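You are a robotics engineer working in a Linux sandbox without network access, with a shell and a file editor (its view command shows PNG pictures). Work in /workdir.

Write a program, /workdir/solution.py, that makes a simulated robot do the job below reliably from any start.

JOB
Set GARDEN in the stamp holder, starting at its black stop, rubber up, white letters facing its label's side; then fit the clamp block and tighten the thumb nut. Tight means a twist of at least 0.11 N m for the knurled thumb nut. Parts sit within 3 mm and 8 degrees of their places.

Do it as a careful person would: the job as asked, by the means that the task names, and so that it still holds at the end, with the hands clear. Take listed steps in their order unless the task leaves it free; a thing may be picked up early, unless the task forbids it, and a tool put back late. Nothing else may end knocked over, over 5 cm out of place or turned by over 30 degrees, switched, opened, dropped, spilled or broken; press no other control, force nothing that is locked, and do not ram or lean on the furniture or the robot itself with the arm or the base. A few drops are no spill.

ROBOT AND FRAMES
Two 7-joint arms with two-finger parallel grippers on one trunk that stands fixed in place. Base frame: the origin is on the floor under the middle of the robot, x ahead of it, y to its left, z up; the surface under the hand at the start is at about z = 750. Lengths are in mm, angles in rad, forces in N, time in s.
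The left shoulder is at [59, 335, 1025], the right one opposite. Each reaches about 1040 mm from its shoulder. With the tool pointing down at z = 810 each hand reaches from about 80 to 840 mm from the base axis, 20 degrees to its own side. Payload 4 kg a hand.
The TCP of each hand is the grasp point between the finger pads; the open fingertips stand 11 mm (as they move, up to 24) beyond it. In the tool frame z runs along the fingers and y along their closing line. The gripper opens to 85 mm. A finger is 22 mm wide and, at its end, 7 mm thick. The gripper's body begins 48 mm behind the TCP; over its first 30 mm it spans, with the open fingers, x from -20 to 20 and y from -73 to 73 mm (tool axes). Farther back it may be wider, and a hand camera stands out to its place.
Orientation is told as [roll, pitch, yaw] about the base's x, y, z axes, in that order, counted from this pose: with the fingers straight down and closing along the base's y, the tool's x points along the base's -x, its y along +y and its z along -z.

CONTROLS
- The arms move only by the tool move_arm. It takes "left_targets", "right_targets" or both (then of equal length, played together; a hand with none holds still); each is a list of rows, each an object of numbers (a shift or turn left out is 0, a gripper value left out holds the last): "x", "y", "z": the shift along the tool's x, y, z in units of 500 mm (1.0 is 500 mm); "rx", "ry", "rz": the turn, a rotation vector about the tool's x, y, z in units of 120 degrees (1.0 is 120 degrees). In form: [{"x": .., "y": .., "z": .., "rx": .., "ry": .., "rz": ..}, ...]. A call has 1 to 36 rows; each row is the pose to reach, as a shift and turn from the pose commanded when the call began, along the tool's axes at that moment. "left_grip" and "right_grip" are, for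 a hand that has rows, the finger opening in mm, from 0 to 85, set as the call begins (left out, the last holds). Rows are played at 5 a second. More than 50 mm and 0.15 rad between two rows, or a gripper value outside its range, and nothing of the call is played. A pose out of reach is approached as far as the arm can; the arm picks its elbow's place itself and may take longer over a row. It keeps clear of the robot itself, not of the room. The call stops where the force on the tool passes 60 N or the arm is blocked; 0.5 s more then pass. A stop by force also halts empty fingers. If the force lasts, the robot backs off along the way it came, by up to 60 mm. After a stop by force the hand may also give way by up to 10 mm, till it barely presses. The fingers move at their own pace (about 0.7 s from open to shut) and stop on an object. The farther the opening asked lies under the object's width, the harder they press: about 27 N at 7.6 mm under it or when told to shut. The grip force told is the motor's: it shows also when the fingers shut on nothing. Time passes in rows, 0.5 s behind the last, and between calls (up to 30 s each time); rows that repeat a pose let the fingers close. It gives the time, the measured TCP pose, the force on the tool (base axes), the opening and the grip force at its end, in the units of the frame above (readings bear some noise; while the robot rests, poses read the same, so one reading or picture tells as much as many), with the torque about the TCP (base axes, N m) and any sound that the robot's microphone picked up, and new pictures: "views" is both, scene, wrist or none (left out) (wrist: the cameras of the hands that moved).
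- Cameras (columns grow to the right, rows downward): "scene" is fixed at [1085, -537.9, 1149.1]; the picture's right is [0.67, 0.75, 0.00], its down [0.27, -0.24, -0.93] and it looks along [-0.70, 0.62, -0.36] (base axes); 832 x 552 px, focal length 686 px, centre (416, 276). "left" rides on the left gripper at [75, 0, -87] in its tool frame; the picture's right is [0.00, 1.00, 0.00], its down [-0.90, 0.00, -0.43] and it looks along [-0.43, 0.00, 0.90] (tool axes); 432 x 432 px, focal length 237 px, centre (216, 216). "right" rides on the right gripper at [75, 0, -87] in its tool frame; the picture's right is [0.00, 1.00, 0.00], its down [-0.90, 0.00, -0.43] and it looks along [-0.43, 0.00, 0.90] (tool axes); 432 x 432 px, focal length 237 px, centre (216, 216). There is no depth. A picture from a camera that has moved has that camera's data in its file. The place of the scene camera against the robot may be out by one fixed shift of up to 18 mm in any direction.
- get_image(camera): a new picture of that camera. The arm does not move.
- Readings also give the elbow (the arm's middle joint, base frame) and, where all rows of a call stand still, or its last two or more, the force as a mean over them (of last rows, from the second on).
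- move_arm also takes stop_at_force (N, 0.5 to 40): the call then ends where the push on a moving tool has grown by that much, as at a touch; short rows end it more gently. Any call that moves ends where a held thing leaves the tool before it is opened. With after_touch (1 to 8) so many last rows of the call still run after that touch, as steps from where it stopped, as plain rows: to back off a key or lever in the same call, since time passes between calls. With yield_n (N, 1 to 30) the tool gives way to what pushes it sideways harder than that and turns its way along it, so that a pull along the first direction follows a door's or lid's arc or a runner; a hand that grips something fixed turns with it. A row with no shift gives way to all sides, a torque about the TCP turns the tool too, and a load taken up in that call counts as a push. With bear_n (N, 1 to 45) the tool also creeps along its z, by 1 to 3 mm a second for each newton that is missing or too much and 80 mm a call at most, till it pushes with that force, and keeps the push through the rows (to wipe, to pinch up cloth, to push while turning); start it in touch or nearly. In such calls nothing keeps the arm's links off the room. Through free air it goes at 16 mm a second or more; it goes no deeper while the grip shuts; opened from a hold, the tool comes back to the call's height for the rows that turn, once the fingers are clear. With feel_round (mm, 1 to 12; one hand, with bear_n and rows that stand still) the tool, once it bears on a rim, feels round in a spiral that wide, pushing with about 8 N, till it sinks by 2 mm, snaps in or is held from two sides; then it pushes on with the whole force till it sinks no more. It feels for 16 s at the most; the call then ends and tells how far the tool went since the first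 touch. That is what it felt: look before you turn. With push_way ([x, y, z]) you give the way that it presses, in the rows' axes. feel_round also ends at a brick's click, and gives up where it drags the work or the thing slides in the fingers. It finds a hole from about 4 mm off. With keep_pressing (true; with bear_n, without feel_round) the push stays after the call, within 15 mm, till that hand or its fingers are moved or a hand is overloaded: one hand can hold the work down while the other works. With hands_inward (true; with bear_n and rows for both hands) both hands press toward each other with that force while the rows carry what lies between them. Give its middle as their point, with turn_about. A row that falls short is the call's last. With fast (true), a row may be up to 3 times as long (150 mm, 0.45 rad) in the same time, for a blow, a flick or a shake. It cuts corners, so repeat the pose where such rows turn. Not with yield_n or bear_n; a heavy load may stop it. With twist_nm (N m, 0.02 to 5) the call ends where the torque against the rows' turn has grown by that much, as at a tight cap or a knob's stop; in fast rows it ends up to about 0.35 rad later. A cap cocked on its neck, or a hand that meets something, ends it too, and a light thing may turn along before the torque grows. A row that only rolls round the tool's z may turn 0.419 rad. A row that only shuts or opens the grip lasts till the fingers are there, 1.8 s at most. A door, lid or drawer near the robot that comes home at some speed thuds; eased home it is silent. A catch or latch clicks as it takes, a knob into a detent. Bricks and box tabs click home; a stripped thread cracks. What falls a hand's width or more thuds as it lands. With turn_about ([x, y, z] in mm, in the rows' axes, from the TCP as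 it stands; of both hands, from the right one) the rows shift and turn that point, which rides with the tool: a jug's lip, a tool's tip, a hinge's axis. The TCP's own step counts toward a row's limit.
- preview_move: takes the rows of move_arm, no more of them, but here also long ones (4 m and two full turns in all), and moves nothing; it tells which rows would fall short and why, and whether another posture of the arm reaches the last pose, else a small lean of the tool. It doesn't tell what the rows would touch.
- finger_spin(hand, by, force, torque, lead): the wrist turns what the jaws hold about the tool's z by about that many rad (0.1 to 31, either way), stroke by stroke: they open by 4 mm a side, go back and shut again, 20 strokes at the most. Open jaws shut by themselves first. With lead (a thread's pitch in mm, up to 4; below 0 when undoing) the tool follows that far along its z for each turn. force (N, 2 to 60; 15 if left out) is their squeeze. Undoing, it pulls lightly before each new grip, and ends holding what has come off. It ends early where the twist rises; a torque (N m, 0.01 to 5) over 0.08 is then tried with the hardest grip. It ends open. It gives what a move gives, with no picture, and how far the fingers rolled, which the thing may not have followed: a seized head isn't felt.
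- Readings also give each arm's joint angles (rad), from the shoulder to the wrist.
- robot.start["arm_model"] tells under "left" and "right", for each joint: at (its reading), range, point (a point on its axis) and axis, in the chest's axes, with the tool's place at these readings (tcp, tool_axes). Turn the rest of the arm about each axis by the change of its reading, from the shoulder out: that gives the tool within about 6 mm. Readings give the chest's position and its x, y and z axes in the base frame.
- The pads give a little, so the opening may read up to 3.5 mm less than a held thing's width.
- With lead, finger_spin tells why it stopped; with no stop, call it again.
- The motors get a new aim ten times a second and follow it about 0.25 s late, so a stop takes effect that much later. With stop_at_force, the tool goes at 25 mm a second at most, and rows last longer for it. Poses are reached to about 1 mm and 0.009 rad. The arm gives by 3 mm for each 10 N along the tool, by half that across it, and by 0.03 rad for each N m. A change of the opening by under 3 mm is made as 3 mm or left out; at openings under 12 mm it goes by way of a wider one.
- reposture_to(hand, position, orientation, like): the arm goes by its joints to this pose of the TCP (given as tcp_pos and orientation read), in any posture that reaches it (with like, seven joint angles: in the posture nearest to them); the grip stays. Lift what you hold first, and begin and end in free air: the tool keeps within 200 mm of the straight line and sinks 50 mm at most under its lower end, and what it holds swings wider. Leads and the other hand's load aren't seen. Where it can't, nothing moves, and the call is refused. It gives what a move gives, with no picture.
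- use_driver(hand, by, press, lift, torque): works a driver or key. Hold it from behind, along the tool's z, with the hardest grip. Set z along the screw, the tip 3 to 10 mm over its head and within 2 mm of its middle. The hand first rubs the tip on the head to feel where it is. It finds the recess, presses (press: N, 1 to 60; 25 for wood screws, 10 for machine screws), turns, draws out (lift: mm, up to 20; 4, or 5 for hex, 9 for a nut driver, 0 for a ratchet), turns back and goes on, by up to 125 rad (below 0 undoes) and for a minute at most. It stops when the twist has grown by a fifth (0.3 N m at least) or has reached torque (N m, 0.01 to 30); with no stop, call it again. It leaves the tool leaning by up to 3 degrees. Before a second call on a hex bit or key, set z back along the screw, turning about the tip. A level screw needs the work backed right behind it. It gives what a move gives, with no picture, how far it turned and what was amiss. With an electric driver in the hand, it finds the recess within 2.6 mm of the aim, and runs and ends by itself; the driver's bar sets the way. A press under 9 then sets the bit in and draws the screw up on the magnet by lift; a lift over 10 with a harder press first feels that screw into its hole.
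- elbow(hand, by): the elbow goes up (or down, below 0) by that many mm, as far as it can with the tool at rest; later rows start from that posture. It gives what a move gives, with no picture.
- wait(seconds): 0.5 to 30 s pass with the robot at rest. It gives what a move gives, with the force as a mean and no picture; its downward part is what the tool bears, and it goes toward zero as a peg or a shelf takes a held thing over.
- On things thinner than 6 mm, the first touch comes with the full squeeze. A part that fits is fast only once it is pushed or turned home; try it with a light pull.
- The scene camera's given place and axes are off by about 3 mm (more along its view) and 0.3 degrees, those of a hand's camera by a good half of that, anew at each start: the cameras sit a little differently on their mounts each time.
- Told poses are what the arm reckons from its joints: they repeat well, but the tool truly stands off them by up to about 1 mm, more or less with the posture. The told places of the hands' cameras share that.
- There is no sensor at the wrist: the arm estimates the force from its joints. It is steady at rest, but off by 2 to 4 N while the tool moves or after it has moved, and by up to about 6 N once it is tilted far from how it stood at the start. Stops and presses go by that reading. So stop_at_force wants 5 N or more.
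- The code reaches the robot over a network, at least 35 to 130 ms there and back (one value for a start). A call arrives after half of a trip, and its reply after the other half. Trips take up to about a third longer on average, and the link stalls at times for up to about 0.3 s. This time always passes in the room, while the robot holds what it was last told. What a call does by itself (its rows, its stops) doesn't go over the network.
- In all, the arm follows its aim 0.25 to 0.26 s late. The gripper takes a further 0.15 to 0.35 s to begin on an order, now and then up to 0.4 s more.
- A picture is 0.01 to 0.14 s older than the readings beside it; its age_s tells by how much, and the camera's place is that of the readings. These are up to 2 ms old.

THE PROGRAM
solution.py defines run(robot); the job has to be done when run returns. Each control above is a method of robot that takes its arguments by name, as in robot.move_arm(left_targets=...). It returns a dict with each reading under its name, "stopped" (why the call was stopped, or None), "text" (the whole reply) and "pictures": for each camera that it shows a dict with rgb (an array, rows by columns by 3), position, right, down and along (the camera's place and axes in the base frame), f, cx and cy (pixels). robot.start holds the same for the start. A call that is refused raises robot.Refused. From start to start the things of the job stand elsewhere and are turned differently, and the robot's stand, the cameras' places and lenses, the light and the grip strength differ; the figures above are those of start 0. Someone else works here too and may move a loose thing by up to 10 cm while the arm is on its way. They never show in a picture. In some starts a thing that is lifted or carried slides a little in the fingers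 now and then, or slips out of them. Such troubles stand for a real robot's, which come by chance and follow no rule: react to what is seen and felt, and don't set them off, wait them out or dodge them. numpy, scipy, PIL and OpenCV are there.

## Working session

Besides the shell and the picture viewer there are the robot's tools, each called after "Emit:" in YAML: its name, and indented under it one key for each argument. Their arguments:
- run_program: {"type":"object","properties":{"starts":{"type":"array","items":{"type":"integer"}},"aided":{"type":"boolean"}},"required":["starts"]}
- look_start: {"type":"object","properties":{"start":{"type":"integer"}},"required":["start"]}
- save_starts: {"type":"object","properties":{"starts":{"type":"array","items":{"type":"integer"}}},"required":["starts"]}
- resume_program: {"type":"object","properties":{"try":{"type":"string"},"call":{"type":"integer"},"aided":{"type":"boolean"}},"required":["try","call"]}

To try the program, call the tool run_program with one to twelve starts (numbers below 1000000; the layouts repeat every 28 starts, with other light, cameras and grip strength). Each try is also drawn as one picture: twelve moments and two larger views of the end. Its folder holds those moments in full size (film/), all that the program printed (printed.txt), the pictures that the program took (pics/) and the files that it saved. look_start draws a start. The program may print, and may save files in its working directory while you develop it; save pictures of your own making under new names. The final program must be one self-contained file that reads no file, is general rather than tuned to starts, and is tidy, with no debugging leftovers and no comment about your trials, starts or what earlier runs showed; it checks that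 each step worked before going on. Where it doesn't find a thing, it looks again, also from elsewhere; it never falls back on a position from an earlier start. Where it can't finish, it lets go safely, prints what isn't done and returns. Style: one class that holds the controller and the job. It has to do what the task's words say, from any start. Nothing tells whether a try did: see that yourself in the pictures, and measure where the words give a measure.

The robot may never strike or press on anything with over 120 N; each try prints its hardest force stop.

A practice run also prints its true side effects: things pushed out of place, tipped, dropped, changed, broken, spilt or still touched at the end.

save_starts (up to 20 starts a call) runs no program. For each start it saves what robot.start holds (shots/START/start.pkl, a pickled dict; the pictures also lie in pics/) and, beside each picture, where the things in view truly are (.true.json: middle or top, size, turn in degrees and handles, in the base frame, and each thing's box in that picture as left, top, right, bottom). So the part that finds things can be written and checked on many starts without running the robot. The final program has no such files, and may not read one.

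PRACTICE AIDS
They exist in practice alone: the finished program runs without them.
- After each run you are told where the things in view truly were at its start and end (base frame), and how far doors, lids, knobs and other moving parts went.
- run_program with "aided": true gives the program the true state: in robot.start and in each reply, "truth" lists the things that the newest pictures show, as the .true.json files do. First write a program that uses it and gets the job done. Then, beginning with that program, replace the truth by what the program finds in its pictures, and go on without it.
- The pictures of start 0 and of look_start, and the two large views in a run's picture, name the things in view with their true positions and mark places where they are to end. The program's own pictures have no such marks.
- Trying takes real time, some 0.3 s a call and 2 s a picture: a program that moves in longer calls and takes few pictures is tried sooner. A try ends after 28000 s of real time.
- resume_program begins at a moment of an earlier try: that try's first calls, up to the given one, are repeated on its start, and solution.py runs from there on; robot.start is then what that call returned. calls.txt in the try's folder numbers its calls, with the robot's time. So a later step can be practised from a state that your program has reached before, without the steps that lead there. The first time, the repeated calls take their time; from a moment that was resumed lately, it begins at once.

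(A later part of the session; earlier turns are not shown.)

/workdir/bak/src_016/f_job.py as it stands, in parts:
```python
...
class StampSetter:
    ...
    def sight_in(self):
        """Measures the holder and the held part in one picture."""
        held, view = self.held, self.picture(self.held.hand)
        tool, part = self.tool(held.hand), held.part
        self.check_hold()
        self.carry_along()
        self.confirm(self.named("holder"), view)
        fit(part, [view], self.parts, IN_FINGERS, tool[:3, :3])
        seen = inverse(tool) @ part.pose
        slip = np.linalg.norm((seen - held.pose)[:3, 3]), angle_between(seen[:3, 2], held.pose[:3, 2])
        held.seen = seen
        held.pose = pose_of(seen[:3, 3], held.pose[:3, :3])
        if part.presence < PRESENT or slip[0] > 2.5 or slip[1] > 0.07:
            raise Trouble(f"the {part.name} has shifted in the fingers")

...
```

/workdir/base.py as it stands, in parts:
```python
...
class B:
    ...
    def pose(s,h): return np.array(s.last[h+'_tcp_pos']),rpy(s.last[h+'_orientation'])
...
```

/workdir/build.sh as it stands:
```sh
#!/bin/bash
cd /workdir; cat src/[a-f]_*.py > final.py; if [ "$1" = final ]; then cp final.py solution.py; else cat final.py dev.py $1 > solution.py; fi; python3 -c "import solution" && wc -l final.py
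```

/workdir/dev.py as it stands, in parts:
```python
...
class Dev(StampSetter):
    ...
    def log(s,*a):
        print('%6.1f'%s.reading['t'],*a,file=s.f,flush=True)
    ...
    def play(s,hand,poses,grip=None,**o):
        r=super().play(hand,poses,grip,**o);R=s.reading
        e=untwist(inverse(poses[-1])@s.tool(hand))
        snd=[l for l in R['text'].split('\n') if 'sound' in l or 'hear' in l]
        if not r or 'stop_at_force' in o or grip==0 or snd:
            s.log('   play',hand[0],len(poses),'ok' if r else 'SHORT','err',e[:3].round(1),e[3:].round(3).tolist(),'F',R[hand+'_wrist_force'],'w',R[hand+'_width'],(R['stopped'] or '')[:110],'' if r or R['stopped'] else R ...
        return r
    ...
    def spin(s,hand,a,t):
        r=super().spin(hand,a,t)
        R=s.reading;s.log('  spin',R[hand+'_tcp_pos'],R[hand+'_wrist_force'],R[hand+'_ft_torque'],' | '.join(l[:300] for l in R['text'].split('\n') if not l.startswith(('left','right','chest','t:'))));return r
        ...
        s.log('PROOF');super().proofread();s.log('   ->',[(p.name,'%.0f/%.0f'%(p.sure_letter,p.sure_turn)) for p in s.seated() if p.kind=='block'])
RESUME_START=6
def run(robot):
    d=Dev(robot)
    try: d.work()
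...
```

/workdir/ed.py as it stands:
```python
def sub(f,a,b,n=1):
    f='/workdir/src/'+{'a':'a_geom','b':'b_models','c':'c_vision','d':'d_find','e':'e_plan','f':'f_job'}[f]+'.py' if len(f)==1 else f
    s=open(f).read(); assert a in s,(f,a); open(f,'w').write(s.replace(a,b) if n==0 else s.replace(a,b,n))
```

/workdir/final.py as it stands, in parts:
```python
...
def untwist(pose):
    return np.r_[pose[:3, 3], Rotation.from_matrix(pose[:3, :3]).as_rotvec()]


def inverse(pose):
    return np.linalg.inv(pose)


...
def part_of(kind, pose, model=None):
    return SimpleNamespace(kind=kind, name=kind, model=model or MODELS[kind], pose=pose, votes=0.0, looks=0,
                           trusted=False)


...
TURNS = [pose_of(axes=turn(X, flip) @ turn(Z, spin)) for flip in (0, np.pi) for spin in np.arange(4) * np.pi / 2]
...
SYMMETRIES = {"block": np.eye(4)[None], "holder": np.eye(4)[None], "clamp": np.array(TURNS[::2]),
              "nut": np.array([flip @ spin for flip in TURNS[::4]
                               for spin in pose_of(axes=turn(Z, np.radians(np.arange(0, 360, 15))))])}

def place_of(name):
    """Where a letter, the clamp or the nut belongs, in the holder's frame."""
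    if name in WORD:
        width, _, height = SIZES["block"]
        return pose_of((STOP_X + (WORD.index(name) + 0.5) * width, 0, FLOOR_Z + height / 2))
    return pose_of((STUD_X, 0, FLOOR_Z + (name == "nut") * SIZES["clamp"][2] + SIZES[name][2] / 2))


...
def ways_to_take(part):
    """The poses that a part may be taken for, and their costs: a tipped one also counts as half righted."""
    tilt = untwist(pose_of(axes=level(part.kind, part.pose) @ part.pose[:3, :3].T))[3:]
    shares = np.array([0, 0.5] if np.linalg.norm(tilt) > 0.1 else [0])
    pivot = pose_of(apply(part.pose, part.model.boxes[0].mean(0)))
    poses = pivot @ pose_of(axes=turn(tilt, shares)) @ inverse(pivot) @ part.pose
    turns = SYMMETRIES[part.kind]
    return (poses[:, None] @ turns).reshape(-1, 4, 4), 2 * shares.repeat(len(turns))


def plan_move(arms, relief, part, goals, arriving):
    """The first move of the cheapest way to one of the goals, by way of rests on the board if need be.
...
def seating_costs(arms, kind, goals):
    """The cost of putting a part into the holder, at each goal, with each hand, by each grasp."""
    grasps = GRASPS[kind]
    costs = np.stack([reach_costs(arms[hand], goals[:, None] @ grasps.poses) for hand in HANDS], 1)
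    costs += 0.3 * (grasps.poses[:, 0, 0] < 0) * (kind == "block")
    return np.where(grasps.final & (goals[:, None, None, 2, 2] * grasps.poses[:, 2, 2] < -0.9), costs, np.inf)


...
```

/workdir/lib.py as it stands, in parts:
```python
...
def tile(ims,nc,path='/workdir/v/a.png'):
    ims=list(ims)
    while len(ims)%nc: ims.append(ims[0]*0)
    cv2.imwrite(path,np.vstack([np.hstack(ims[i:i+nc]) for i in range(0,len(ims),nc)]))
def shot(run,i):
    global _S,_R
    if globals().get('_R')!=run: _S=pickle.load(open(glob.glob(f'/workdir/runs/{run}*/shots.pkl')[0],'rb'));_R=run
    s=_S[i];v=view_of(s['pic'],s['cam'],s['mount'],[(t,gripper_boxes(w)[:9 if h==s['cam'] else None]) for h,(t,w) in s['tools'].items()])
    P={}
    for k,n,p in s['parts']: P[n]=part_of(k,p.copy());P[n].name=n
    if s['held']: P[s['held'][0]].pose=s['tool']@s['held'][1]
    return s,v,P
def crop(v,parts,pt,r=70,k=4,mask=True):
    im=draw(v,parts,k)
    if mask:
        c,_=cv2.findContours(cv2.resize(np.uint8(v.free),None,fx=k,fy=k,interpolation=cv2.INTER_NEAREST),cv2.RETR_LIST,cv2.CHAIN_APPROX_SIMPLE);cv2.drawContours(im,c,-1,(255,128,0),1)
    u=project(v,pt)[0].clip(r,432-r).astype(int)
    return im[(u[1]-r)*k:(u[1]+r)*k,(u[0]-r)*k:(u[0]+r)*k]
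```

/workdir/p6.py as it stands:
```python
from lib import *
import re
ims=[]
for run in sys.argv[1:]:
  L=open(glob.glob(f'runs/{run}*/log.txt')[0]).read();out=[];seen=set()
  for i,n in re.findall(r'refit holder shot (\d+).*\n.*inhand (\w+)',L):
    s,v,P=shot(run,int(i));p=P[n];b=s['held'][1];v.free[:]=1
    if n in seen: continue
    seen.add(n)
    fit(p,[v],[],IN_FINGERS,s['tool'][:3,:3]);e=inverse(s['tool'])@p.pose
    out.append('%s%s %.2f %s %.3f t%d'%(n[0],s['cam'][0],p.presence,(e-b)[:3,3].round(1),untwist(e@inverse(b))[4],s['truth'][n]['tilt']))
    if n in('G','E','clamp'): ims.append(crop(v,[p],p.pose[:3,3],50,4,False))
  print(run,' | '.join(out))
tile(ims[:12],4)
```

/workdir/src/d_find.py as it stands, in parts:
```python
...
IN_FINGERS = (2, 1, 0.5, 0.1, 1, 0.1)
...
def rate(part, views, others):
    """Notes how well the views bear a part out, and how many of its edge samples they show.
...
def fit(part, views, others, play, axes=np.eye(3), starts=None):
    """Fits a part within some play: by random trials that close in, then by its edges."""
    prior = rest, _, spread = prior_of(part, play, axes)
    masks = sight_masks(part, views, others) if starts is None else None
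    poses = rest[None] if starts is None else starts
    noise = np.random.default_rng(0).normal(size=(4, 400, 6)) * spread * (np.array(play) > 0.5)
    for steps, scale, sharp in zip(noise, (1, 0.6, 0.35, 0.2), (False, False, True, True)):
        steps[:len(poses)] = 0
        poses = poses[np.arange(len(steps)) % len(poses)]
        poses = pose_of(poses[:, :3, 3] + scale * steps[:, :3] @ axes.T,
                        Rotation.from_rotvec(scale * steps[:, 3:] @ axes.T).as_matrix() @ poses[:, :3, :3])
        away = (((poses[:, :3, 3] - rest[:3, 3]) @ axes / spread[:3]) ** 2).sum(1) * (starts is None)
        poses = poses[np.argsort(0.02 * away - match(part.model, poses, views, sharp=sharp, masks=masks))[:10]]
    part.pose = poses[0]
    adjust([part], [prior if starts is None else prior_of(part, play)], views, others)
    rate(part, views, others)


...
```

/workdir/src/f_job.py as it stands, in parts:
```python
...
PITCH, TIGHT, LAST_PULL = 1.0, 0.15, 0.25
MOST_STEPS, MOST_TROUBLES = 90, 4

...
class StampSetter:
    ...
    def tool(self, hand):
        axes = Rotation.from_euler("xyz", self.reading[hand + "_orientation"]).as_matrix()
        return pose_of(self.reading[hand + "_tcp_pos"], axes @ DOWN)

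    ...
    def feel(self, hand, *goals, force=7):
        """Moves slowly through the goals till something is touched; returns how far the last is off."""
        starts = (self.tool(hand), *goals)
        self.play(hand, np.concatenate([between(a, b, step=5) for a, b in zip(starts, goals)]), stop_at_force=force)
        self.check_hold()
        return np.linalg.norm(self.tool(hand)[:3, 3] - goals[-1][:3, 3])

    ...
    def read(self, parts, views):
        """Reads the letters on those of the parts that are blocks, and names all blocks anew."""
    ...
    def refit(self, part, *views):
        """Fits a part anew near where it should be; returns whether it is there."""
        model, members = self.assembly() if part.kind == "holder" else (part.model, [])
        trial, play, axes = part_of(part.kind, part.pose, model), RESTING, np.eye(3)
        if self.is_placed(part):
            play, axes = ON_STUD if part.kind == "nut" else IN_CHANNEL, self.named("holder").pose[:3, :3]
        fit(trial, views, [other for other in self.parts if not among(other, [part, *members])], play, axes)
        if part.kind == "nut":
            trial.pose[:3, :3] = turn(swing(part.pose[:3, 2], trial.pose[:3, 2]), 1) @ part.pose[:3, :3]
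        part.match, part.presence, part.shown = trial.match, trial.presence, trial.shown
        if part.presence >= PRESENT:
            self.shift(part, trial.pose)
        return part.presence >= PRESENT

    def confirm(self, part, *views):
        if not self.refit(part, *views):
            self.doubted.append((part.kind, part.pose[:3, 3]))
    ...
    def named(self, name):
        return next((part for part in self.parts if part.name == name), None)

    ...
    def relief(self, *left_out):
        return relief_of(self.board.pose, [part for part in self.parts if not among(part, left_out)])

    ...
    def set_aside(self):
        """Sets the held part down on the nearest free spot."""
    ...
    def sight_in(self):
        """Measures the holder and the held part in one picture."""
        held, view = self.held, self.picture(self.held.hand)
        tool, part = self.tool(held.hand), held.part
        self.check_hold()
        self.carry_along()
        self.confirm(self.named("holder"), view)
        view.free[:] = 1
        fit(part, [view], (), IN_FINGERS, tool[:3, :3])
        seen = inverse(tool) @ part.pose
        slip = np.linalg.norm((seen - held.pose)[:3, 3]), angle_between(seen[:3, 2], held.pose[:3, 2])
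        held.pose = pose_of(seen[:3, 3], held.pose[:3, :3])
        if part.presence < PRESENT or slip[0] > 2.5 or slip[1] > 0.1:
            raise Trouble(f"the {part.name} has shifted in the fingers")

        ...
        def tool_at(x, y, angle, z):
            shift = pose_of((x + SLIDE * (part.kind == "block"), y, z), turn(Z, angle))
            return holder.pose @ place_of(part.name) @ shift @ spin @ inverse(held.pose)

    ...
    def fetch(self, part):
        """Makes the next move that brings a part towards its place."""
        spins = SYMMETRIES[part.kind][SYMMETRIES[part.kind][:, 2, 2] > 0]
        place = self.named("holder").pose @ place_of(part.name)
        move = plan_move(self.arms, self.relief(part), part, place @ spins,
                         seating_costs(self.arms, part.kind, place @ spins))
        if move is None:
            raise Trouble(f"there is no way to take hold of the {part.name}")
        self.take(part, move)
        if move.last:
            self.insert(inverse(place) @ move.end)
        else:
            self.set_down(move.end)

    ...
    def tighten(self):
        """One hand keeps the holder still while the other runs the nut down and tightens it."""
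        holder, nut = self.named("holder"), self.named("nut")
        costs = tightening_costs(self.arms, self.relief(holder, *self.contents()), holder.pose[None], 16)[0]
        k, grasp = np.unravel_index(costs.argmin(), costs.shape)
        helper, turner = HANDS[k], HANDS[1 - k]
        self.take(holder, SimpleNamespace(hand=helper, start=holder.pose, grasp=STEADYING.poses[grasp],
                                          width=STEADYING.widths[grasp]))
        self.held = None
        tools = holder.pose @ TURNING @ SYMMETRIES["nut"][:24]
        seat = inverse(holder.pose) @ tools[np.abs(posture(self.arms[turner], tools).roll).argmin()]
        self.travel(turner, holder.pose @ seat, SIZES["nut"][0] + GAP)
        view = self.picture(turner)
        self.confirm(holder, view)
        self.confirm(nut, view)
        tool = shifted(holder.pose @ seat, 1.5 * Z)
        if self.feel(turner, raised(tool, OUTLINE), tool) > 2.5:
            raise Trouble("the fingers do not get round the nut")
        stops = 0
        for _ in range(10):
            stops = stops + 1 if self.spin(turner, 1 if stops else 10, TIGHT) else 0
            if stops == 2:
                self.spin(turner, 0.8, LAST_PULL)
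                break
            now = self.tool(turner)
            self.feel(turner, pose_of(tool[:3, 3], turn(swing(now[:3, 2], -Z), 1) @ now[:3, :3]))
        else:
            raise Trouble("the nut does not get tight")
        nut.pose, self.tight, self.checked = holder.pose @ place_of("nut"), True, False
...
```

```bash
cd /workdir && export OMP_NUM_THREADS=1 && python3 p6.py 020_start0 020_start8 020_start14 020_start21 && python3 - <<'E'
from ed import *
sub('d','''    noise = np.random.default_rng(0).normal(size=(4, 400, 6)) * spread * (np.array(play) > 0.5)
''','''    noise = np.random.default_rng(0).normal(size=(4, 400, 6)) * spread * (np.array(play) > 0.5)
''')
sub('d','''        away = (((poses[:, :3, 3] - rest[:3, 3]) @ axes / spread[:3]) ** 2).sum(1) * (starts is None)
''','''        turned = Rotation.from_matrix(poses[:, :3, :3] @ rest[:3, :3].T).as_rotvec()
        away = ((np.c_[(poses[:, :3, 3] - rest[:3, 3]) @ axes, turned @ axes] / spread) ** 2).sum(1) * (starts is None)
''')
E
python3 p6.py 020_start0 020_start8 020_start14 020_start21; grep -h "shifted" -B2 runs/020*/log.txt | cut -c1-200
```

```text
020_start0 Gr 0.57 [-0.4 -0.   0.3] 0.007 t0 | Ar 0.51 [-0.6 -0.   0.1] 0.018 t1 | Rr 0.56 [ 0.4 -0.   0.4] 0.022 t0 | Dr 0.58 [-0.2 -0.2  0.4] 0.012 t1 | Er 0.45 [ 0.2 -0.1 -0. ] 0.006 t0 | Nr 0.57 [-0.1 -0.3 -0. ] -0.004 t0 | cr 0.71 [ 0.1  0.2 -0. ] 0.007 t0 | nr 0.70 [-0.1  0.3 -0.1] 0.007 t1
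020_start8 Gr 0.55 [-0.9 -0.7  0.1] -0.003 t0 | Ar 0.51 [-0.4 -0.5  0.4] 0.009 t0 | Rr 0.61 [1.  0.6 0.3] 0.006 t0 | Dr 0.46 [ 0.4 -0.4  0.4] -0.004 t0 | Er 0.37 [-0.5 -0.3  0.2] 0.006 t0 | Nr 0.57 [1.1 0.5 0.4] 0.015 t0 | cr 0.65 [ 0.1  0.2 -0.1] 0.017 t1 | nr 0.60 [ 0.4 -0.2  0.2] 0.006 t180
020_start14 Gl 0.68 [-0.3  0.6  0.4] -0.004 t1 | Al 0.60 [-0.4 -0.7  0.3] 0.010 t0 | Rl 0.68 [-0.2  0.4  0.4] -0.002 t0 | Dl 0.64 [0.5 0.4 0.4] -0.058 t0 | El 0.62 [-1.1  0.7  0.2] -0.009 t0 | Nl 0.69 [1.1 0.2 0.4] -0.012 t0 | cr 0.77 [-0.3 -0.4  0.1] -0.002 t0 | nr 0.64 [-0.3 -0.1  0.1] -0.010 t0
020_start21 Gr 0.61 [-1.4  0.2  0.1] 0.005 t0 | Ar 0.57 [-0.9  0.1  0.1] 0.023 t1 | Rr 0.59 [-0.7  0.1  0.2] 0.052 t1 | Dr 0.56 [-0.4  0.3  0.3] 0.013 t1 | Er 0.69 [-1.1 -0.2  0.5] -0.029 t1 | Nr 0.70 [ 1.  -0.4  0.4] 0.001 t1 | cl 0.72 [0.1 0.5 0.1] 0.014 t0 | nl 0.67 [1.3 0.3 0.3] 0.014 t0
020_start0 Gr 0.57 [-0.4 -0.   0.3] 0.007 t0 | Ar 0.51 [-0.6 -0.   0.1] 0.018 t1 | Rr 0.56 [ 0.4 -0.   0.4] 0.022 t0 | Dr 0.59 [-0.1 -0.3  0.4] 0.011 t1 | Er 0.45 [ 0.2 -0.1 -0. ] 0.006 t0 | Nr 0.57 [-0.1 -0.3 -0. ] -0.004 t0 | cr 0.71 [ 0.1  0.2 -0. ] 0.007 t0 | nr 0.70 [-0.1  0.3 -0.1] 0.013 t1
020_start8 Gr 0.55 [-0.9 -0.7  0.2] -0.002 t0 | Ar 0.51 [-0.4 -0.5  0.4] 0.008 t0 | Rr 0.61 [0.9 0.6 0.3] 0.006 t0 | Dr 0.46 [ 0.4 -0.4  0.4] -0.004 t0 | Er 0.37 [-0.5 -0.3  0.2] 0.007 t0 | Nr 0.57 [1.1 0.5 0.4] 0.015 t0 | cr 0.65 [ 0.2  0.2 -0.1] 0.018 t1 | nr 0.59 [ 0.3 -0.3  0.3] 0.002 t180
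020_start14 Gl 0.68 [-0.3  0.6  0.4] -0.004 t1 | Al 0.60 [-0.4 -0.7  0.3] 0.010 t0 | Rl 0.68 [-0.2  0.4  0.4] -0.002 t0 | Dl 0.64 [0.5 0.4 0.4] -0.057 t0 | El 0.62 [-1.1  0.7  0.2] -0.009 t0 | Nl 0.69 [1.1 0.2 0.4] -0.011 t0 | cr 0.77 [-0.3 -0.4  0.1] -0.001 t0 | nr 0.64 [-0.3 -0.1  0.1] -0.010 t0
020_start21 Gr 0.61 [-1.3  0.2  0.1] 0.004 t0 | Ar 0.57 [-0.9  0.1  0.1] 0.023 t1 | Rr 0.59 [-0.7  0.1  0.2] 0.052 t1 | Dr 0.56 [-0.4  0.4  0.3] 0.013 t1 | Er 0.69 [-1.1 -0.2  0.5] -0.029 t1 | Nr 0.70 [ 1.  -0.4  0.4] 0.001 t1 | cl 0.72 [0.1 0.5 0.1] 0.015 t0 | nl 0.67 [1.3 0.3 0.3] 0.013 t0
 119.5   refit holder shot 16 m0.65 n96 moved [ 0.5 -0.1 -0.1] 0.001 TRUTH d=[-0.5 -0.4 -0.6] yaw -85.8/-86.0 tilt 0
 119.5   inhand A m0.52 n39 shift [-0.91 -0.12  0.08] rot [-0.001, -0.139, 0.0] w 20.0 TRUTH d=[-0.2 -0.8  0.1] yaw -85.5/-86.0 tilt 0
 119.5 TROUBLE the A has shifted in the fingers 
--
 279.8   refit holder shot 37 m0.63 n158 moved [0.1 0.1 0. ] 0.001 TRUTH d=[ 0.6 -0.1 -0.4] yaw 85.9/86.0 tilt 0
 279.8   inhand N m0.48 n39 shift [-2.89 -0.03 -0.19] rot [-0.001, -0.153, -0.0] w 19.9 TRUTH d=[ 0.4  3.5 -0.2] yaw 86.1/87.0 tilt 1
 279.8 TROUBLE the N has shifted in the fingers 
--
 218.9   refit holder shot 25 m0.67 n103 moved [-1.  -0.2  0.1] 0.000 TRUTH d=[-0.7 -1.  -0.2] yaw 106.9/107.0 tilt 0
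 218.9   inhand R m0.48 n39 shift [-3.31 -0.02 -0.01] rot [0.001, -0.166, 0.0] w 20.1 TRUTH d=[-1.   2.2  1.2] yaw 107.1/107.0 tilt 0
 218.9 TROUBLE the R has shifted in the fingers 
--
 397.3   refit holder shot 53 m0.65 n145 moved [ 0.7 -0.4 -0. ] -0.003 TRUTH d=[-0.3 -0.2 -0.3] yaw 106.9/107.0 tilt 0
 397.3   inhand N m0.41 n39 shift [-3.61 -0.04 -0.18] rot [0.002, -0.175, 0.0] w 20.1 TRUTH d=[-1.2  2.8  0.6] yaw 106.9/107.0 tilt 1
 397.3 TROUBLE the N has shifted in the fingers 
```

```bash
cd /workdir && export OMP_NUM_THREADS=1 && cat > p6.py <<'E'
from lib import *
import re
ims=[]
for run in sys.argv[1:]:
  L=open(glob.glob(f'runs/{run}*/log.txt')[0]).read();out=[]
  for i,n,r in re.findall(r'refit holder shot (\d+).*\n.*inhand (\w+).*rot \[.*?, (.*?),',L):
    s,v,P=shot(run,int(i));p=P[n];b=s['held'][1];v.free[:]=1
    p0=part_of(p.kind,p.pose.copy());rate(p0,[v],[])
    fit(p,[v],[],IN_FINGERS,s['tool'][:3,:3]);e=inverse(s['tool'])@p.pose
    a=untwist(e@inverse(b))[4]
    if abs(a)>.03 or abs(float(r))>.04 or p.presence<.45 or abs((e-b)[:3,3]).max()>1.5:
      out.append('%s%s %s %.2f/%.2f %s %.3f(was %s) t%d'%(n[0],s['cam'][0],i,p.presence,p0.presence,(e-b)[:3,3].round(1),a,r,s['truth'][n]['tilt']))
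      if abs(float(r))>.1: ims+=[crop(v,[p],p.pose[:3,3],50,4,False)]
  print(run,' | '.join(out))
if ims: tile(ims[:12],4)
E
python3 p6.py 020_start0 020_start8 020_start14 020_start21
```

```text
020_start0 Rr 24 0.56/0.57 [-0.5  0.   0.2] 0.024(was 0.06) t1 | Dr 28 0.52/0.51 [0.1 0.  0.1] 0.011(was 0.055) t1 | Er 33 0.53/0.49 [-0.4  0.   0. ] 0.046(was 0.044) t0 | Nr 37 0.52/0.51 [-0.   0.3 -0. ] -0.003(was 0.043) t1
020_start8 Rr 25 0.38/0.37 [-0.3 -0.   0.3] 0.008(was -0.166) t0 | Dr 44 0.43/0.41 [ 0.1 -0.3 -0. ] 0.055(was 0.052) t1 | Er 48 0.37/0.36 [-0.5 -0.3  0.2] 0.007(was 0.006) t0 | Er 49 0.46/0.42 [-0.4 -0.1 -0. ] 0.045(was 0.045) t1 | Nr 53 0.41/0.39 [-0.8  0.1  0.3] -0.003(was -0.175) t1
020_start14 Al 16 0.50/0.50 [ 0.6 -0.2  0.3] 0.030(was -0.139) t0 | Dl 40 0.64/0.57 [0.5 0.4 0.4] -0.057(was -0.058) t0
020_start21 Rr 24 0.59/0.49 [-0.7  0.1  0.2] 0.052(was 0.052) t1 | Dr 29 0.56/0.57 [ 0.1 -0.3 -0.1] 0.050(was 0.05) t0 | Er 33 0.45/0.44 [-0.1 -0.2  0.2] 0.005(was 0.004) t1 | Nr 37 0.43/0.43 [-0.1 -0.1  0.1] 0.005(was -0.153) t1 | Nr 52 0.57/0.58 [-0.2  0.1  0.1] -0.042(was -0.002) t0
```

View /workdir/v/a.png

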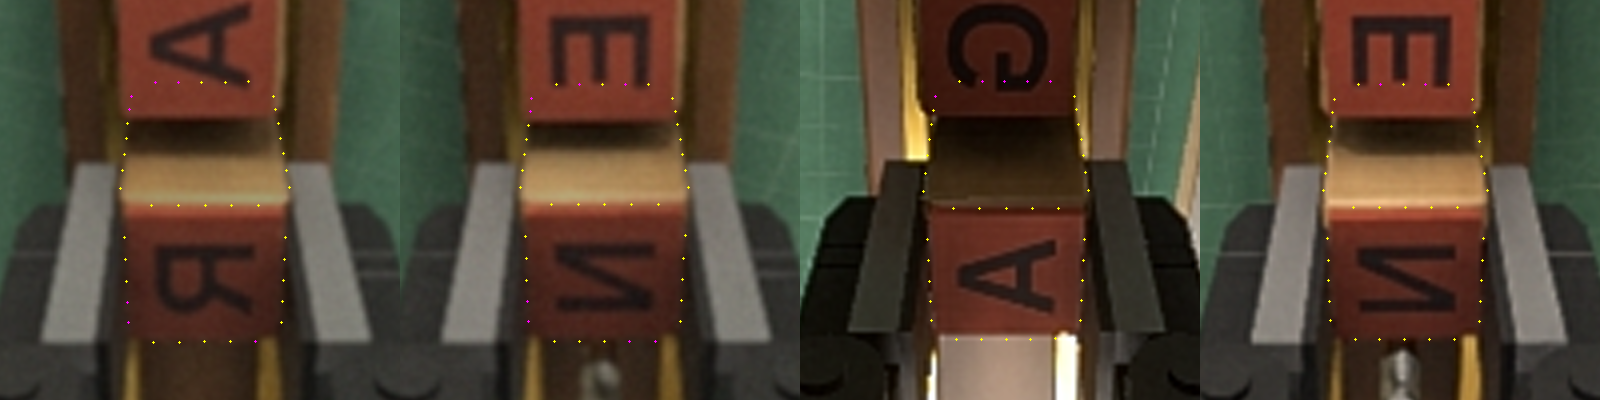

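```bash
cd /workdir && export OMP_NUM_THREADS=1 && python3 - <<'E'
from ed import *
sub('f','fit(part, [view], (), IN_FINGERS, tool[:3, :3])','fit(part, [view], self.parts, IN_FINGERS, tool[:3, :3])')
sub('b','trusted=False)','trusted=False, sided=False)')
sub('e','''def place_of(name):''','''def upright_turns(kind):
    return SYMMETRIES[kind][SYMMETRIES[kind][:, 2, 2] > 0]


def place_of(name):''')
sub('e','''    turns = SYMMETRIES[part.kind]
''','''    turns = upright_turns(part.kind) if part.sided else SYMMETRIES[part.kind]
''')
sub('f','''        spins = SYMMETRIES[part.kind][SYMMETRIES[part.kind][:, 2, 2] > 0]
        place = self.named("holder").pose @ place_of(part.name)
        move = plan_move(self.arms, self.relief(part), part, place @ spins,
                         seating_costs(self.arms, part.kind, place @ spins))
''','''        place = self.named("holder").pose @ place_of(part.name)
        goals = place @ upright_turns(part.kind)
        move = plan_move(self.arms, self.relief(part), part, goals, seating_costs(self.arms, part.kind, goals))
''')
sub('f','SYMMETRIES["nut"][:24]','upright_turns("nut")')
sub('f','''        if part.kind == "nut":
            self.spin(hand, 7, 0.05)
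''','''        if part.kind == "nut":
            # The thread takes the nut from one face only; from the other it slides over the stud.
            if self.feel(hand, tool_at(*trial, 2.0)) < 2.2:
                self.set_aside()
                part.pose, part.sided = part.pose @ TURNS[4], True
                return
            self.play(hand, tool_at(*trial, rest)[None])
            self.spin(hand, 7, 0.05)
''')
sub('f','MOST_STEPS, MOST_TROUBLES = 90, 4','MOST_STEPS, MOST_TROUBLES = 120, 14')
sub('f','for _ in range(10):\n            stops','for _ in range(9):\n            stops')
sub('dev.py','RESUME_START=6\n','RESUME_START=6\nMOST_TROUBLES=7\n')
E
./build.sh; cat p1.py
```

```text
1615 final.py
from lib import *
import os
arms=pickle.load(open('arms.pkl','rb'))
for a in arms.values(): a.shunned=[]
L=pickle.load(open('data/layouts.pk','rb'))
print({k:(len(g.poses),g.final.sum()) for k,g in GRASPS.items()},len(STEADYING.poses),[len(x) for x in gripper_skin(19.8)])

yaw=lambda p:round(np.degrees(np.arctan2(p[1,0],p[0,0])))
lean=lambda t:round(np.degrees(np.arccos(np.clip(-t[2,2],-1,1))))
for s in map(int,sys.argv[1:]) if sys.argv[1:] else range(28):
    T=true_parts(L[s]);t0=time.time()
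    B=T.pop('board').pose if 'board' in T else pose_of((650,60,754.5),turn(Z,-np.pi/2))
    F={n:p for k,p,n in pickle.load(open(f'data/found{s}.pk','rb'))[2]} if os.path.exists(f'data/found{s}.pk') else {}
    for n,p in T.items():
        if p.tilt and n in F and np.linalg.norm((F[n]-p.pose)[:3,3])<5: p.pose=F[n]
        else:
            a=p.pose[:3,:3]
            if p.tilt>80: a=a@(turn(Y,np.pi/2) if p.kind=='block' else ON_SIDE)
            p.pose=settle(p.kind,B,p.pose[None,:2,3],a[None])[0]
    H=T['holder'];out=[]
    rel=relief_of(B,[p for p in T.values() if p is not H]);last=relief_of(B,[T[n] for n in 'OST' if n in T])
    ok=np.isfinite(work_costs(arms,rel,H.pose[None],22)[0]+tightening_costs(arms,last,H.pose[None],22).min())
    if not ok:
        G,c=work_poses(arms,rel,last,H)
        m=plan_move(arms,rel,H,G,grasp_costs(arms,rel,GRASPS['holder'],G)+c[:,None,None])
        if m is None: print(s,'NO HOLDER MOVE',np.isfinite(c).sum());continue
        out.append(f'H{H.pose[:2,3].round()}{yaw(H.pose)}>{m.end[:2,3].round()}{yaw(m.end)} {m.hand[0]}{lean(m.end@m.grasp)} x{(m.grasp@[0,0,22,1])[0]:.0f} c{m.cost:.1f} n{np.isfinite(c).sum()}');H.pose=m.end
    for n in ORDER:
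        if n not in T: continue
        p=T[n];o=n[:2]+':'
        for i in range(5):
            G=H.pose@place_of(n)@SYMMETRIES[p.kind]
            m=plan_move(arms,relief_of(B,[q for q in T.values() if q is not p]),p,G,seating_costs(arms,p.kind,G))
            if m is None: o+='FAIL';break
            o+=m.hand[0]+(f'{lean(m.start@m.grasp)}/{lean(m.end@m.grasp)}' if not m.last else f'{m.cost:.1f}');p.pose=m.end
            if m.last: break
        out.append(o)
    print(s,*out,f'{time.time()-t0:.0f}s')
```

Emit:
run_program:
  starts: [8,1,3,5,26,19]
  aided: true

```text
start 8: the program ran to its end; ended at 958 s after 347 calls; force stops 0; side effects: none; picture: runs/021_start8/film.png
truly, at the start (base frame, mm): stamp holder middle [707.0, -108.0, 779.0], turned 175.0 degrees; letter g block middle [528.0, -380.0, 775.0], turned -85.0 degrees; letter a block middle [698.0, 56.0, 775.0], turned 113.0 degrees; letter r block middle [551.0, -293.0, 775.0], turned -174.0 degrees; letter d block middle [524.0, -142.0, 775.0], turned 24.0 degrees; letter e block middle [497.0, -54.0, 775.0], turned -99.0 degrees; letter n block middle [571.0, -134.0, 775.0], turned -156.0 degrees; clamp block middle [459.0, -203.0, 760.0], turned -90.0 degrees; knurled thumb nut middle [668.0, -401.0, 760.0], turned -172.0 degrees; letter s block middle [598.0, 143.0, 775.0], turned -87.0 degrees; letter o block middle [593.0, -262.0, 775.0], turned -87.0 degrees; letter t block middle [657.0, -333.0, 775.0], turned -84.0 degrees; green craft board middle [605.0, -92.0, 754.0], turned -91.0 degrees; double-sided tape roll middle [788.0, -438.0, 754.0], turned 177.0 degrees; pen cap middle [749.0, 240.0, 756.0], turned -88.0 degrees; wide script tape roll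 middle [825.0, -351.0, 770.0], turned -121.0 degrees
truly, at the end (base frame, mm): stamp holder middle [657.0, -91.0, 779.0], turned 107.0 degrees; letter g block middle [681.0, -165.0, 789.0], turned 108.0 degrees; letter a block middle [675.0, -146.0, 789.0], turned 108.0 degrees; letter r block middle [669.0, -127.0, 789.0], turned 108.0 degrees; letter d block middle [663.0, -108.0, 789.0], turned 108.0 degrees; letter e block middle [657.0, -89.0, 789.0], turned 108.0 degrees; letter n block middle [651.0, -70.0, 789.0], turned 108.0 degrees; clamp block middle [638.0, -30.0, 781.0], turned -72.0 degrees; knurled thumb nut middle [638.0, -30.0, 796.0], turned 116.0 degrees; letter t block middle [657.0, -333.0, 775.0], turned -84.0 degrees; letter o block middle [593.0, -262.0, 775.0], turned -87.0 degrees
truly, parts that move: bead page marker turns from -100 (shut) to 100 (open) degrees: 0.4 at the start, 0.4 to 0.4 on the way, 0.4 at the end; bead page marker turns from -100 (shut) to 100 (open) degrees: 0.4 at the start, 0.4 to 0.4 on the way, 0.4 at the end; bead page marker turns from -100 (shut) to 100 (open) degrees: 0.4 at the start, 0.4 to 0.4 on the way, 0.4 at the end; squared page turns from 0 (shut) to 180 (open) degrees: 180 at the start, 180 to 180 on the way, 180 at the end; journal front cover turns from 0 (shut) to 180 (open) degrees: 180 at the start, 180 to 180 on the way, 180 at the end
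Looking again: the fingers did not get the nut.
GARDEN is set and clamped, and the nut is tight.
hor ?G Gr Al Ar Rr Dr Er ?N Nr cll clr nur nul nur nul ! nur nul nul nur hor

start 1: the program ran to its end; ended at 855 s after 313 calls; force stops 0; side effects: none; picture: runs/021_start1/film.png
truly, at the start (base frame, mm): stamp holder middle [537.0, 75.0, 779.0], turned -125.0 degrees; letter g block middle [558.0, -112.0, 775.0], turned 178.0 degrees; letter a block middle [629.0, -97.0, 775.0], turned -35.0 degrees; letter r block middle [673.0, 268.0, 775.0], turned -13.0 degrees; letter d block middle [486.0, -48.0, 775.0], turned -153.0 degrees; letter e block middle [745.0, 169.0, 760.0], turned -89.0 degrees; letter n block middle [621.0, 320.0, 775.0], turned -46.0 degrees; clamp block middle [723.0, 6.0, 766.0], turned 152.0 degrees; knurled thumb nut middle [522.0, 265.0, 765.0], turned 24.0 degrees; letter o block middle [596.0, -138.0, 775.0], turned -84.0 degrees; green craft board middle [600.0, 33.0, 754.0], turned -88.0 degrees; letter t block middle [663.0, -205.0, 775.0], turned -81.0 degrees; letter s block middle [581.0, 267.0, 775.0], turned -84.0 degrees
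truly, at the end (base frame, mm): stamp holder middle [541.0, 78.0, 779.0], turned -125.0 degrees; letter g block middle [586.0, 144.0, 789.0], turned -125.0 degrees; letter a block middle [575.0, 127.0, 789.0], turned -125.0 degrees; letter r block middle [564.0, 111.0, 789.0], turned -125.0 degrees; letter d block middle [552.0, 94.0, 789.0], turned -125.0 degrees; letter e block middle [541.0, 78.0, 789.0], turned -125.0 degrees; letter n block middle [529.0, 62.0, 789.0], turned -125.0 degrees; clamp block middle [505.0, 26.0, 781.0], turned 55.0 degrees; knurled thumb nut middle [504.0, 26.0, 796.0], turned 112.0 degrees; letter s block middle [581.0, 267.0, 775.0], turned -84.0 degrees
truly, parts that move: bead page marker turns from -100 (shut) to 100 (open) degrees: 0.4 at the start, 0.4 to 0.4 on the way, 0.4 at the end; bead page marker turns from -100 (shut) to 100 (open) degrees: 0.4 at the start, 0.4 to 0.4 on the way, 0.4 at the end; bead page marker turns from -100 (shut) to 100 (open) degrees: 0.4 at the start, 0.4 to 0.4 on the way, 0.4 at the end
Looking again: the clamp does not go in.
GARDEN is set and clamped, and the nut is tight.
Gl Ar Rl Dl El Er El Nl cll cll ! Nl cll nul hol

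start 3: the program ran to its end; ended at 964 s after 337 calls; force stops 0; side effects: none; picture: runs/021_start3/film.png
truly, at the start (base frame, mm): stamp holder middle [701.0, -49.0, 779.0], turned -17.0 degrees; letter g block middle [572.0, 9.0, 775.0], turned -47.0 degrees; letter a block middle [703.0, 273.0, 775.0], turned 172.0 degrees; letter r block middle [748.0, 98.0, 760.0], turned -93.0 degrees; letter d block middle [715.0, -183.0, 775.0], turned 51.0 degrees; letter e block middle [603.0, 136.0, 775.0], turned 110.0 degrees; letter n block middle [670.0, 149.0, 775.0], turned -157.0 degrees; clamp block middle [565.0, 183.0, 767.0], turned 3.0 degrees; knurled thumb nut middle [534.0, -171.0, 765.0], turned 159.0 degrees; letter s block middle [586.0, 260.0, 775.0], turned -86.0 degrees; letter o block middle [588.0, -145.0, 775.0], turned -86.0 degrees; green craft board middle [597.0, 25.0, 754.0], turned -90.0 degrees; letter t block middle [653.0, -215.0, 775.0], turned -83.0 degrees; pen cap middle [749.0, 340.0, 756.0], turned -88.0 degrees; black journal pen middle [747.0, 394.0, 755.0], turned -88.0 degrees; curl of backing paper middle [816.0, 62.0, 753.0], its own corners [[845.0, 72.0, 750.0], [797.0, 35.0, 750.0], [797.0, 35.0, 756.0], [845.0, 72.0, 756.0]], 77% lying open
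truly, at the end (base frame, mm): stamp holder middle [561.0, -10.0, 779.0], turned -99.0 degrees; letter g block middle [575.0, 69.0, 789.0], turned -99.0 degrees; letter a block middle [571.0, 50.0, 789.0], turned -99.0 degrees; letter r block middle [568.0, 30.0, 789.0], turned -99.0 degrees; letter d block middle [564.0, 10.0, 789.0], turned -99.0 degrees; letter e block middle [562.0, -10.0, 789.0], turned -99.0 degrees; letter n block middle [559.0, -29.0, 789.0], turned -99.0 degrees; clamp block middle [552.0, -72.0, 781.0], turned -99.0 degrees; knurled thumb nut middle [551.0, -73.0, 796.0], turned 77.0 degrees; letter s block middle [585.0, 260.0, 775.0], turned -86.0 degrees
truly, parts that move: bead page marker turns from -100 (shut) to 100 (open) degrees: 0.4 at the start, 0.4 to 0.4 on the way, 0.4 at the end; bead page marker turns from -100 (shut) to 100 (open) degrees: 0.4 at the start, 0.4 to 0.4 on the way, 0.4 at the end; bead page marker turns from -100 (shut) to 100 (open) degrees: 0.4 at the start, 0.4 to 0.4 on the way, 0.4 at the end; tea-stained page turns from 0 (shut) to 180 (open) degrees: -0 at the start, -0 to -0 on the way, -0 at the end
Looking again: the R is not where it was.
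Looking again: the R is not where it was.
GARDEN is set and clamped, and the nut is tight.
hol Gl Al Rl Rl Rr ! hol ?R ?R ! ?R ?R Rr Rr Rl Dr El Nl cll nur hol

start 5: the program ran to its end; ended at 655 s after 226 calls; force stops 0; side effects: none; picture: runs/021_start5/film.png
truly, at the start (base frame, mm): stamp holder middle [651.0, 7.0, 779.0], turned -89.0 degrees; letter g block middle [494.0, -272.0, 775.0], turned -104.0 degrees; letter a block middle [563.0, 85.0, 775.0], turned 179.0 degrees; letter r block middle [516.0, -179.0, 775.0], turned -104.0 degrees; letter d block middle [587.0, -29.0, 775.0], turned 124.0 degrees; letter e block middle [691.0, 254.0, 775.0], turned 103.0 degrees; letter n block middle [741.0, -32.0, 760.0], turned 13.0 degrees; clamp block middle [511.0, -133.0, 767.0], turned -19.0 degrees; knurled thumb nut middle [537.0, 155.0, 765.0], turned 73.0 degrees; letter o block middle [593.0, -167.0, 775.0], turned -85.0 degrees; letter t block middle [659.0, -236.0, 775.0], turned -82.0 degrees; green craft board middle [601.0, 3.0, 754.0], turned -89.0 degrees; letter s block middle [588.0, 238.0, 775.0], turned -85.0 degrees; wide script tape roll middle [825.0, -251.0, 770.0], turned -121.0 degrees; double-sided tape roll middle [788.0, -338.0, 754.0], turned 177.0 degrees; pen cap middle [749.0, 340.0, 756.0], turned -88.0 degrees
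truly, at the end (base frame, mm): stamp holder middle [650.0, 8.0, 779.0], turned -89.0 degrees; letter g block middle [650.0, 88.0, 789.0], turned -89.0 degrees; letter a block middle [650.0, 68.0, 789.0], turned -89.0 degrees; letter r block middle [650.0, 48.0, 789.0], turned -89.0 degrees; letter d block middle [650.0, 28.0, 789.0], turned -89.0 degrees; letter e block middle [650.0, 8.0, 789.0], turned -89.0 degrees; letter n block middle [651.0, -12.0, 789.0], turned -89.0 degrees; clamp block middle [651.0, -56.0, 781.0], turned 91.0 degrees; knurled thumb nut middle [651.0, -56.0, 796.0], turned 91.0 degrees; letter s block middle [587.0, 238.0, 775.0], turned -85.0 degrees
truly, parts that move: bead page marker turns from -100 (shut) to 100 (open) degrees: 0.4 at the start, 0.4 to 0.4 on the way, 0.4 at the end; bead page marker turns from -100 (shut) to 100 (open) degrees: 0.4 at the start, 0.4 to 0.4 on the way, 0.4 at the end; bead page marker turns from -100 (shut) to 100 (open) degrees: 0.4 at the start, 0.4 to 0.4 on the way, 0.4 at the end
GARDEN is set and clamped, and the nut is tight.
Gr Gl Al Rl Dl El ?N ?N Nr Nr Nr clr nur hol

start 26: the program ran to its end; ended at 822 s after 304 calls; force stops 0; side effects: none; picture: runs/021_start26/film.png
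truly, at the start (base frame, mm): stamp holder middle [731.0, -117.0, 776.0], turned 93.0 degrees; letter g block middle [549.0, -215.0, 775.0], turned 37.0 degrees; letter a block middle [702.0, 48.0, 775.0], turned -38.0 degrees; letter r block middle [639.0, -145.0, 775.0], turned 55.0 degrees; letter d block middle [591.0, -313.0, 775.0], turned 72.0 degrees; letter e block middle [507.0, 38.0, 775.0], turned -142.0 degrees; letter n block middle [507.0, -90.0, 775.0], turned 20.0 degrees; clamp block middle [660.0, 155.0, 767.0], turned 159.0 degrees; knurled thumb nut middle [508.0, 194.0, 765.0], turned 6.0 degrees; letter o block middle [590.0, -210.0, 775.0], turned -86.0 degrees; letter t block middle [655.0, -280.0, 775.0], turned -83.0 degrees; letter s block middle [590.0, 195.0, 775.0], turned -86.0 degrees; green craft board middle [600.0, -40.0, 754.0], turned -90.0 degrees
truly, at the end (base frame, mm): stamp holder middle [637.0, 4.0, 779.0], turned 93.0 degrees; letter g block middle [640.0, -75.0, 789.0], turned 93.0 degrees; letter a block middle [640.0, -55.0, 789.0], turned 93.0 degrees; letter r block middle [639.0, -35.0, 789.0], turned 93.0 degrees; letter d block middle [638.0, -15.0, 789.0], turned 93.0 degrees; letter e block middle [637.0, 5.0, 789.0], turned 93.0 degrees; letter n block middle [636.0, 25.0, 789.0], turned 92.0 degrees; clamp block middle [634.0, 69.0, 781.0], turned 93.0 degrees; knurled thumb nut middle [634.0, 68.0, 796.0], turned 106.0 degrees
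truly, parts that move: bead page marker turns from -100 (shut) to 100 (open) degrees: 0.4 at the start, 0.4 to 0.4 on the way, 0.4 at the end; bead page marker turns from -100 (shut) to 100 (open) degrees: 0.4 at the start, 0.4 to 0.4 on the way, 0.4 at the end; bead page marker turns from -100 (shut) to 100 (open) degrees: 0.4 at the start, 0.4 to 0.4 on the way, 0.4 at the end; checked page turns from 0 (shut) to 180 (open) degrees: -0 at the start, -0 to -0 on the way, -0 at the end; squared page turns from 0 (shut) to 180 (open) degrees: 180 at the start, 180 to 180 on the way, 180 at the end; journal front cover turns from 0 (shut) to 180 (open) degrees: 180 at the start, 180 to 180 on the way, 180 at the end; tea-stained page turns from 0 (shut) to 180 (open) degrees: -0 at the start, -0 to -0 on the way, -0 at the end
Looking again: the nut does not go in.
Looking again: the nut does not go in.
GARDEN is set and clamped, and the nut is tight.
hor Gr Al Rr Dr El Nl cll nul ! nul ! nul hor

start 19: the program ran to its end; ended at 799 s after 293 calls; force stops 0; side effects: none; picture: runs/021_start19/film.png
truly, at the start (base frame, mm): stamp holder middle [637.0, -37.0, 779.0], turned 50.0 degrees; letter g block middle [441.0, -175.0, 775.0], turned 73.0 degrees; letter a block middle [661.0, 154.0, 775.0], turned -103.0 degrees; letter r block middle [544.0, 232.0, 775.0], turned -25.0 degrees; letter d block middle [529.0, -348.0, 760.0], turned 170.0 degrees; letter e block middle [435.0, 129.0, 775.0], turned -37.0 degrees; letter n block middle [547.0, 121.0, 775.0], turned -1.0 degrees; clamp block middle [488.0, 135.0, 767.0], turned -117.0 degrees; knurled thumb nut middle [444.0, 49.0, 765.0], turned 127.0 degrees; letter s block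 middle [540.0, 195.0, 775.0], turned -86.0 degrees; letter o block middle [540.0, -210.0, 775.0], turned -86.0 degrees; letter t block middle [605.0, -280.0, 775.0], turned -83.0 degrees; green craft board middle [550.0, -40.0, 754.0], turned -90.0 degrees; pen cap middle [699.0, 290.0, 756.0], turned -88.0 degrees; black journal pen middle [697.0, 344.0, 755.0], turned -88.0 degrees
truly, at the end (base frame, mm): stamp holder middle [634.0, -36.0, 779.0], turned 80.0 degrees; letter g block middle [620.0, -115.0, 789.0], turned 80.0 degrees; letter a block middle [624.0, -96.0, 789.0], turned 80.0 degrees; letter r block middle [627.0, -76.0, 789.0], turned 80.0 degrees; letter d block middle [631.0, -56.0, 789.0], turned 80.0 degrees; letter e block middle [634.0, -37.0, 789.0], turned 80.0 degrees; letter n block middle [638.0, -17.0, 789.0], turned 80.0 degrees; clamp block middle [646.0, 26.0, 781.0], turned -100.0 degrees; knurled thumb nut middle [646.0, 26.0, 796.0], turned -89.0 degrees; letter t block middle [605.0, -280.0, 775.0], turned -83.0 degrees; letter o block middle [540.0, -210.0, 775.0], turned -86.0 degrees; letter s block middle [540.0, 195.0, 775.0], turned -86.0 degrees
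truly, parts that move: checked page turns from 0 (shut) to 180 (open) degrees: -0 at the start, -0 to -0 on the way, -0 at the end; bead page marker turns from -100 (shut) to 100 (open) degrees: 0.4 at the start, 0.4 to 0.4 on the way, 0.4 at the end; bead page marker turns from -100 (shut) to 100 (open) degrees: 0.4 at the start, 0.4 to 0.4 on the way, 0.4 at the end; journal front cover turns from 0 (shut) to 180 (open) degrees: 180 at the start, 180 to 180 on the way, 180 at the end; squared page turns from 0 (shut) to 180 (open) degrees: 180 at the start, 180 to 180 on the way, 180 at the end; bead page marker turns from -100 (shut) to 100 (open) degrees: 0.4 at the start, 0.4 to 0.4 on the way, 0.4 at the end; tea-stained page turns from 0 (shut) to 180 (open) degrees: -0 at the start, -0 to -0 on the way, -0 at the end
Looking again: the A is not where it was.
GARDEN is set and clamped, and the nut is tight.
hor Gr Al ! Al Ar Rl Rr Dr Dl Dr Er Nr Nr cll nul hor
```

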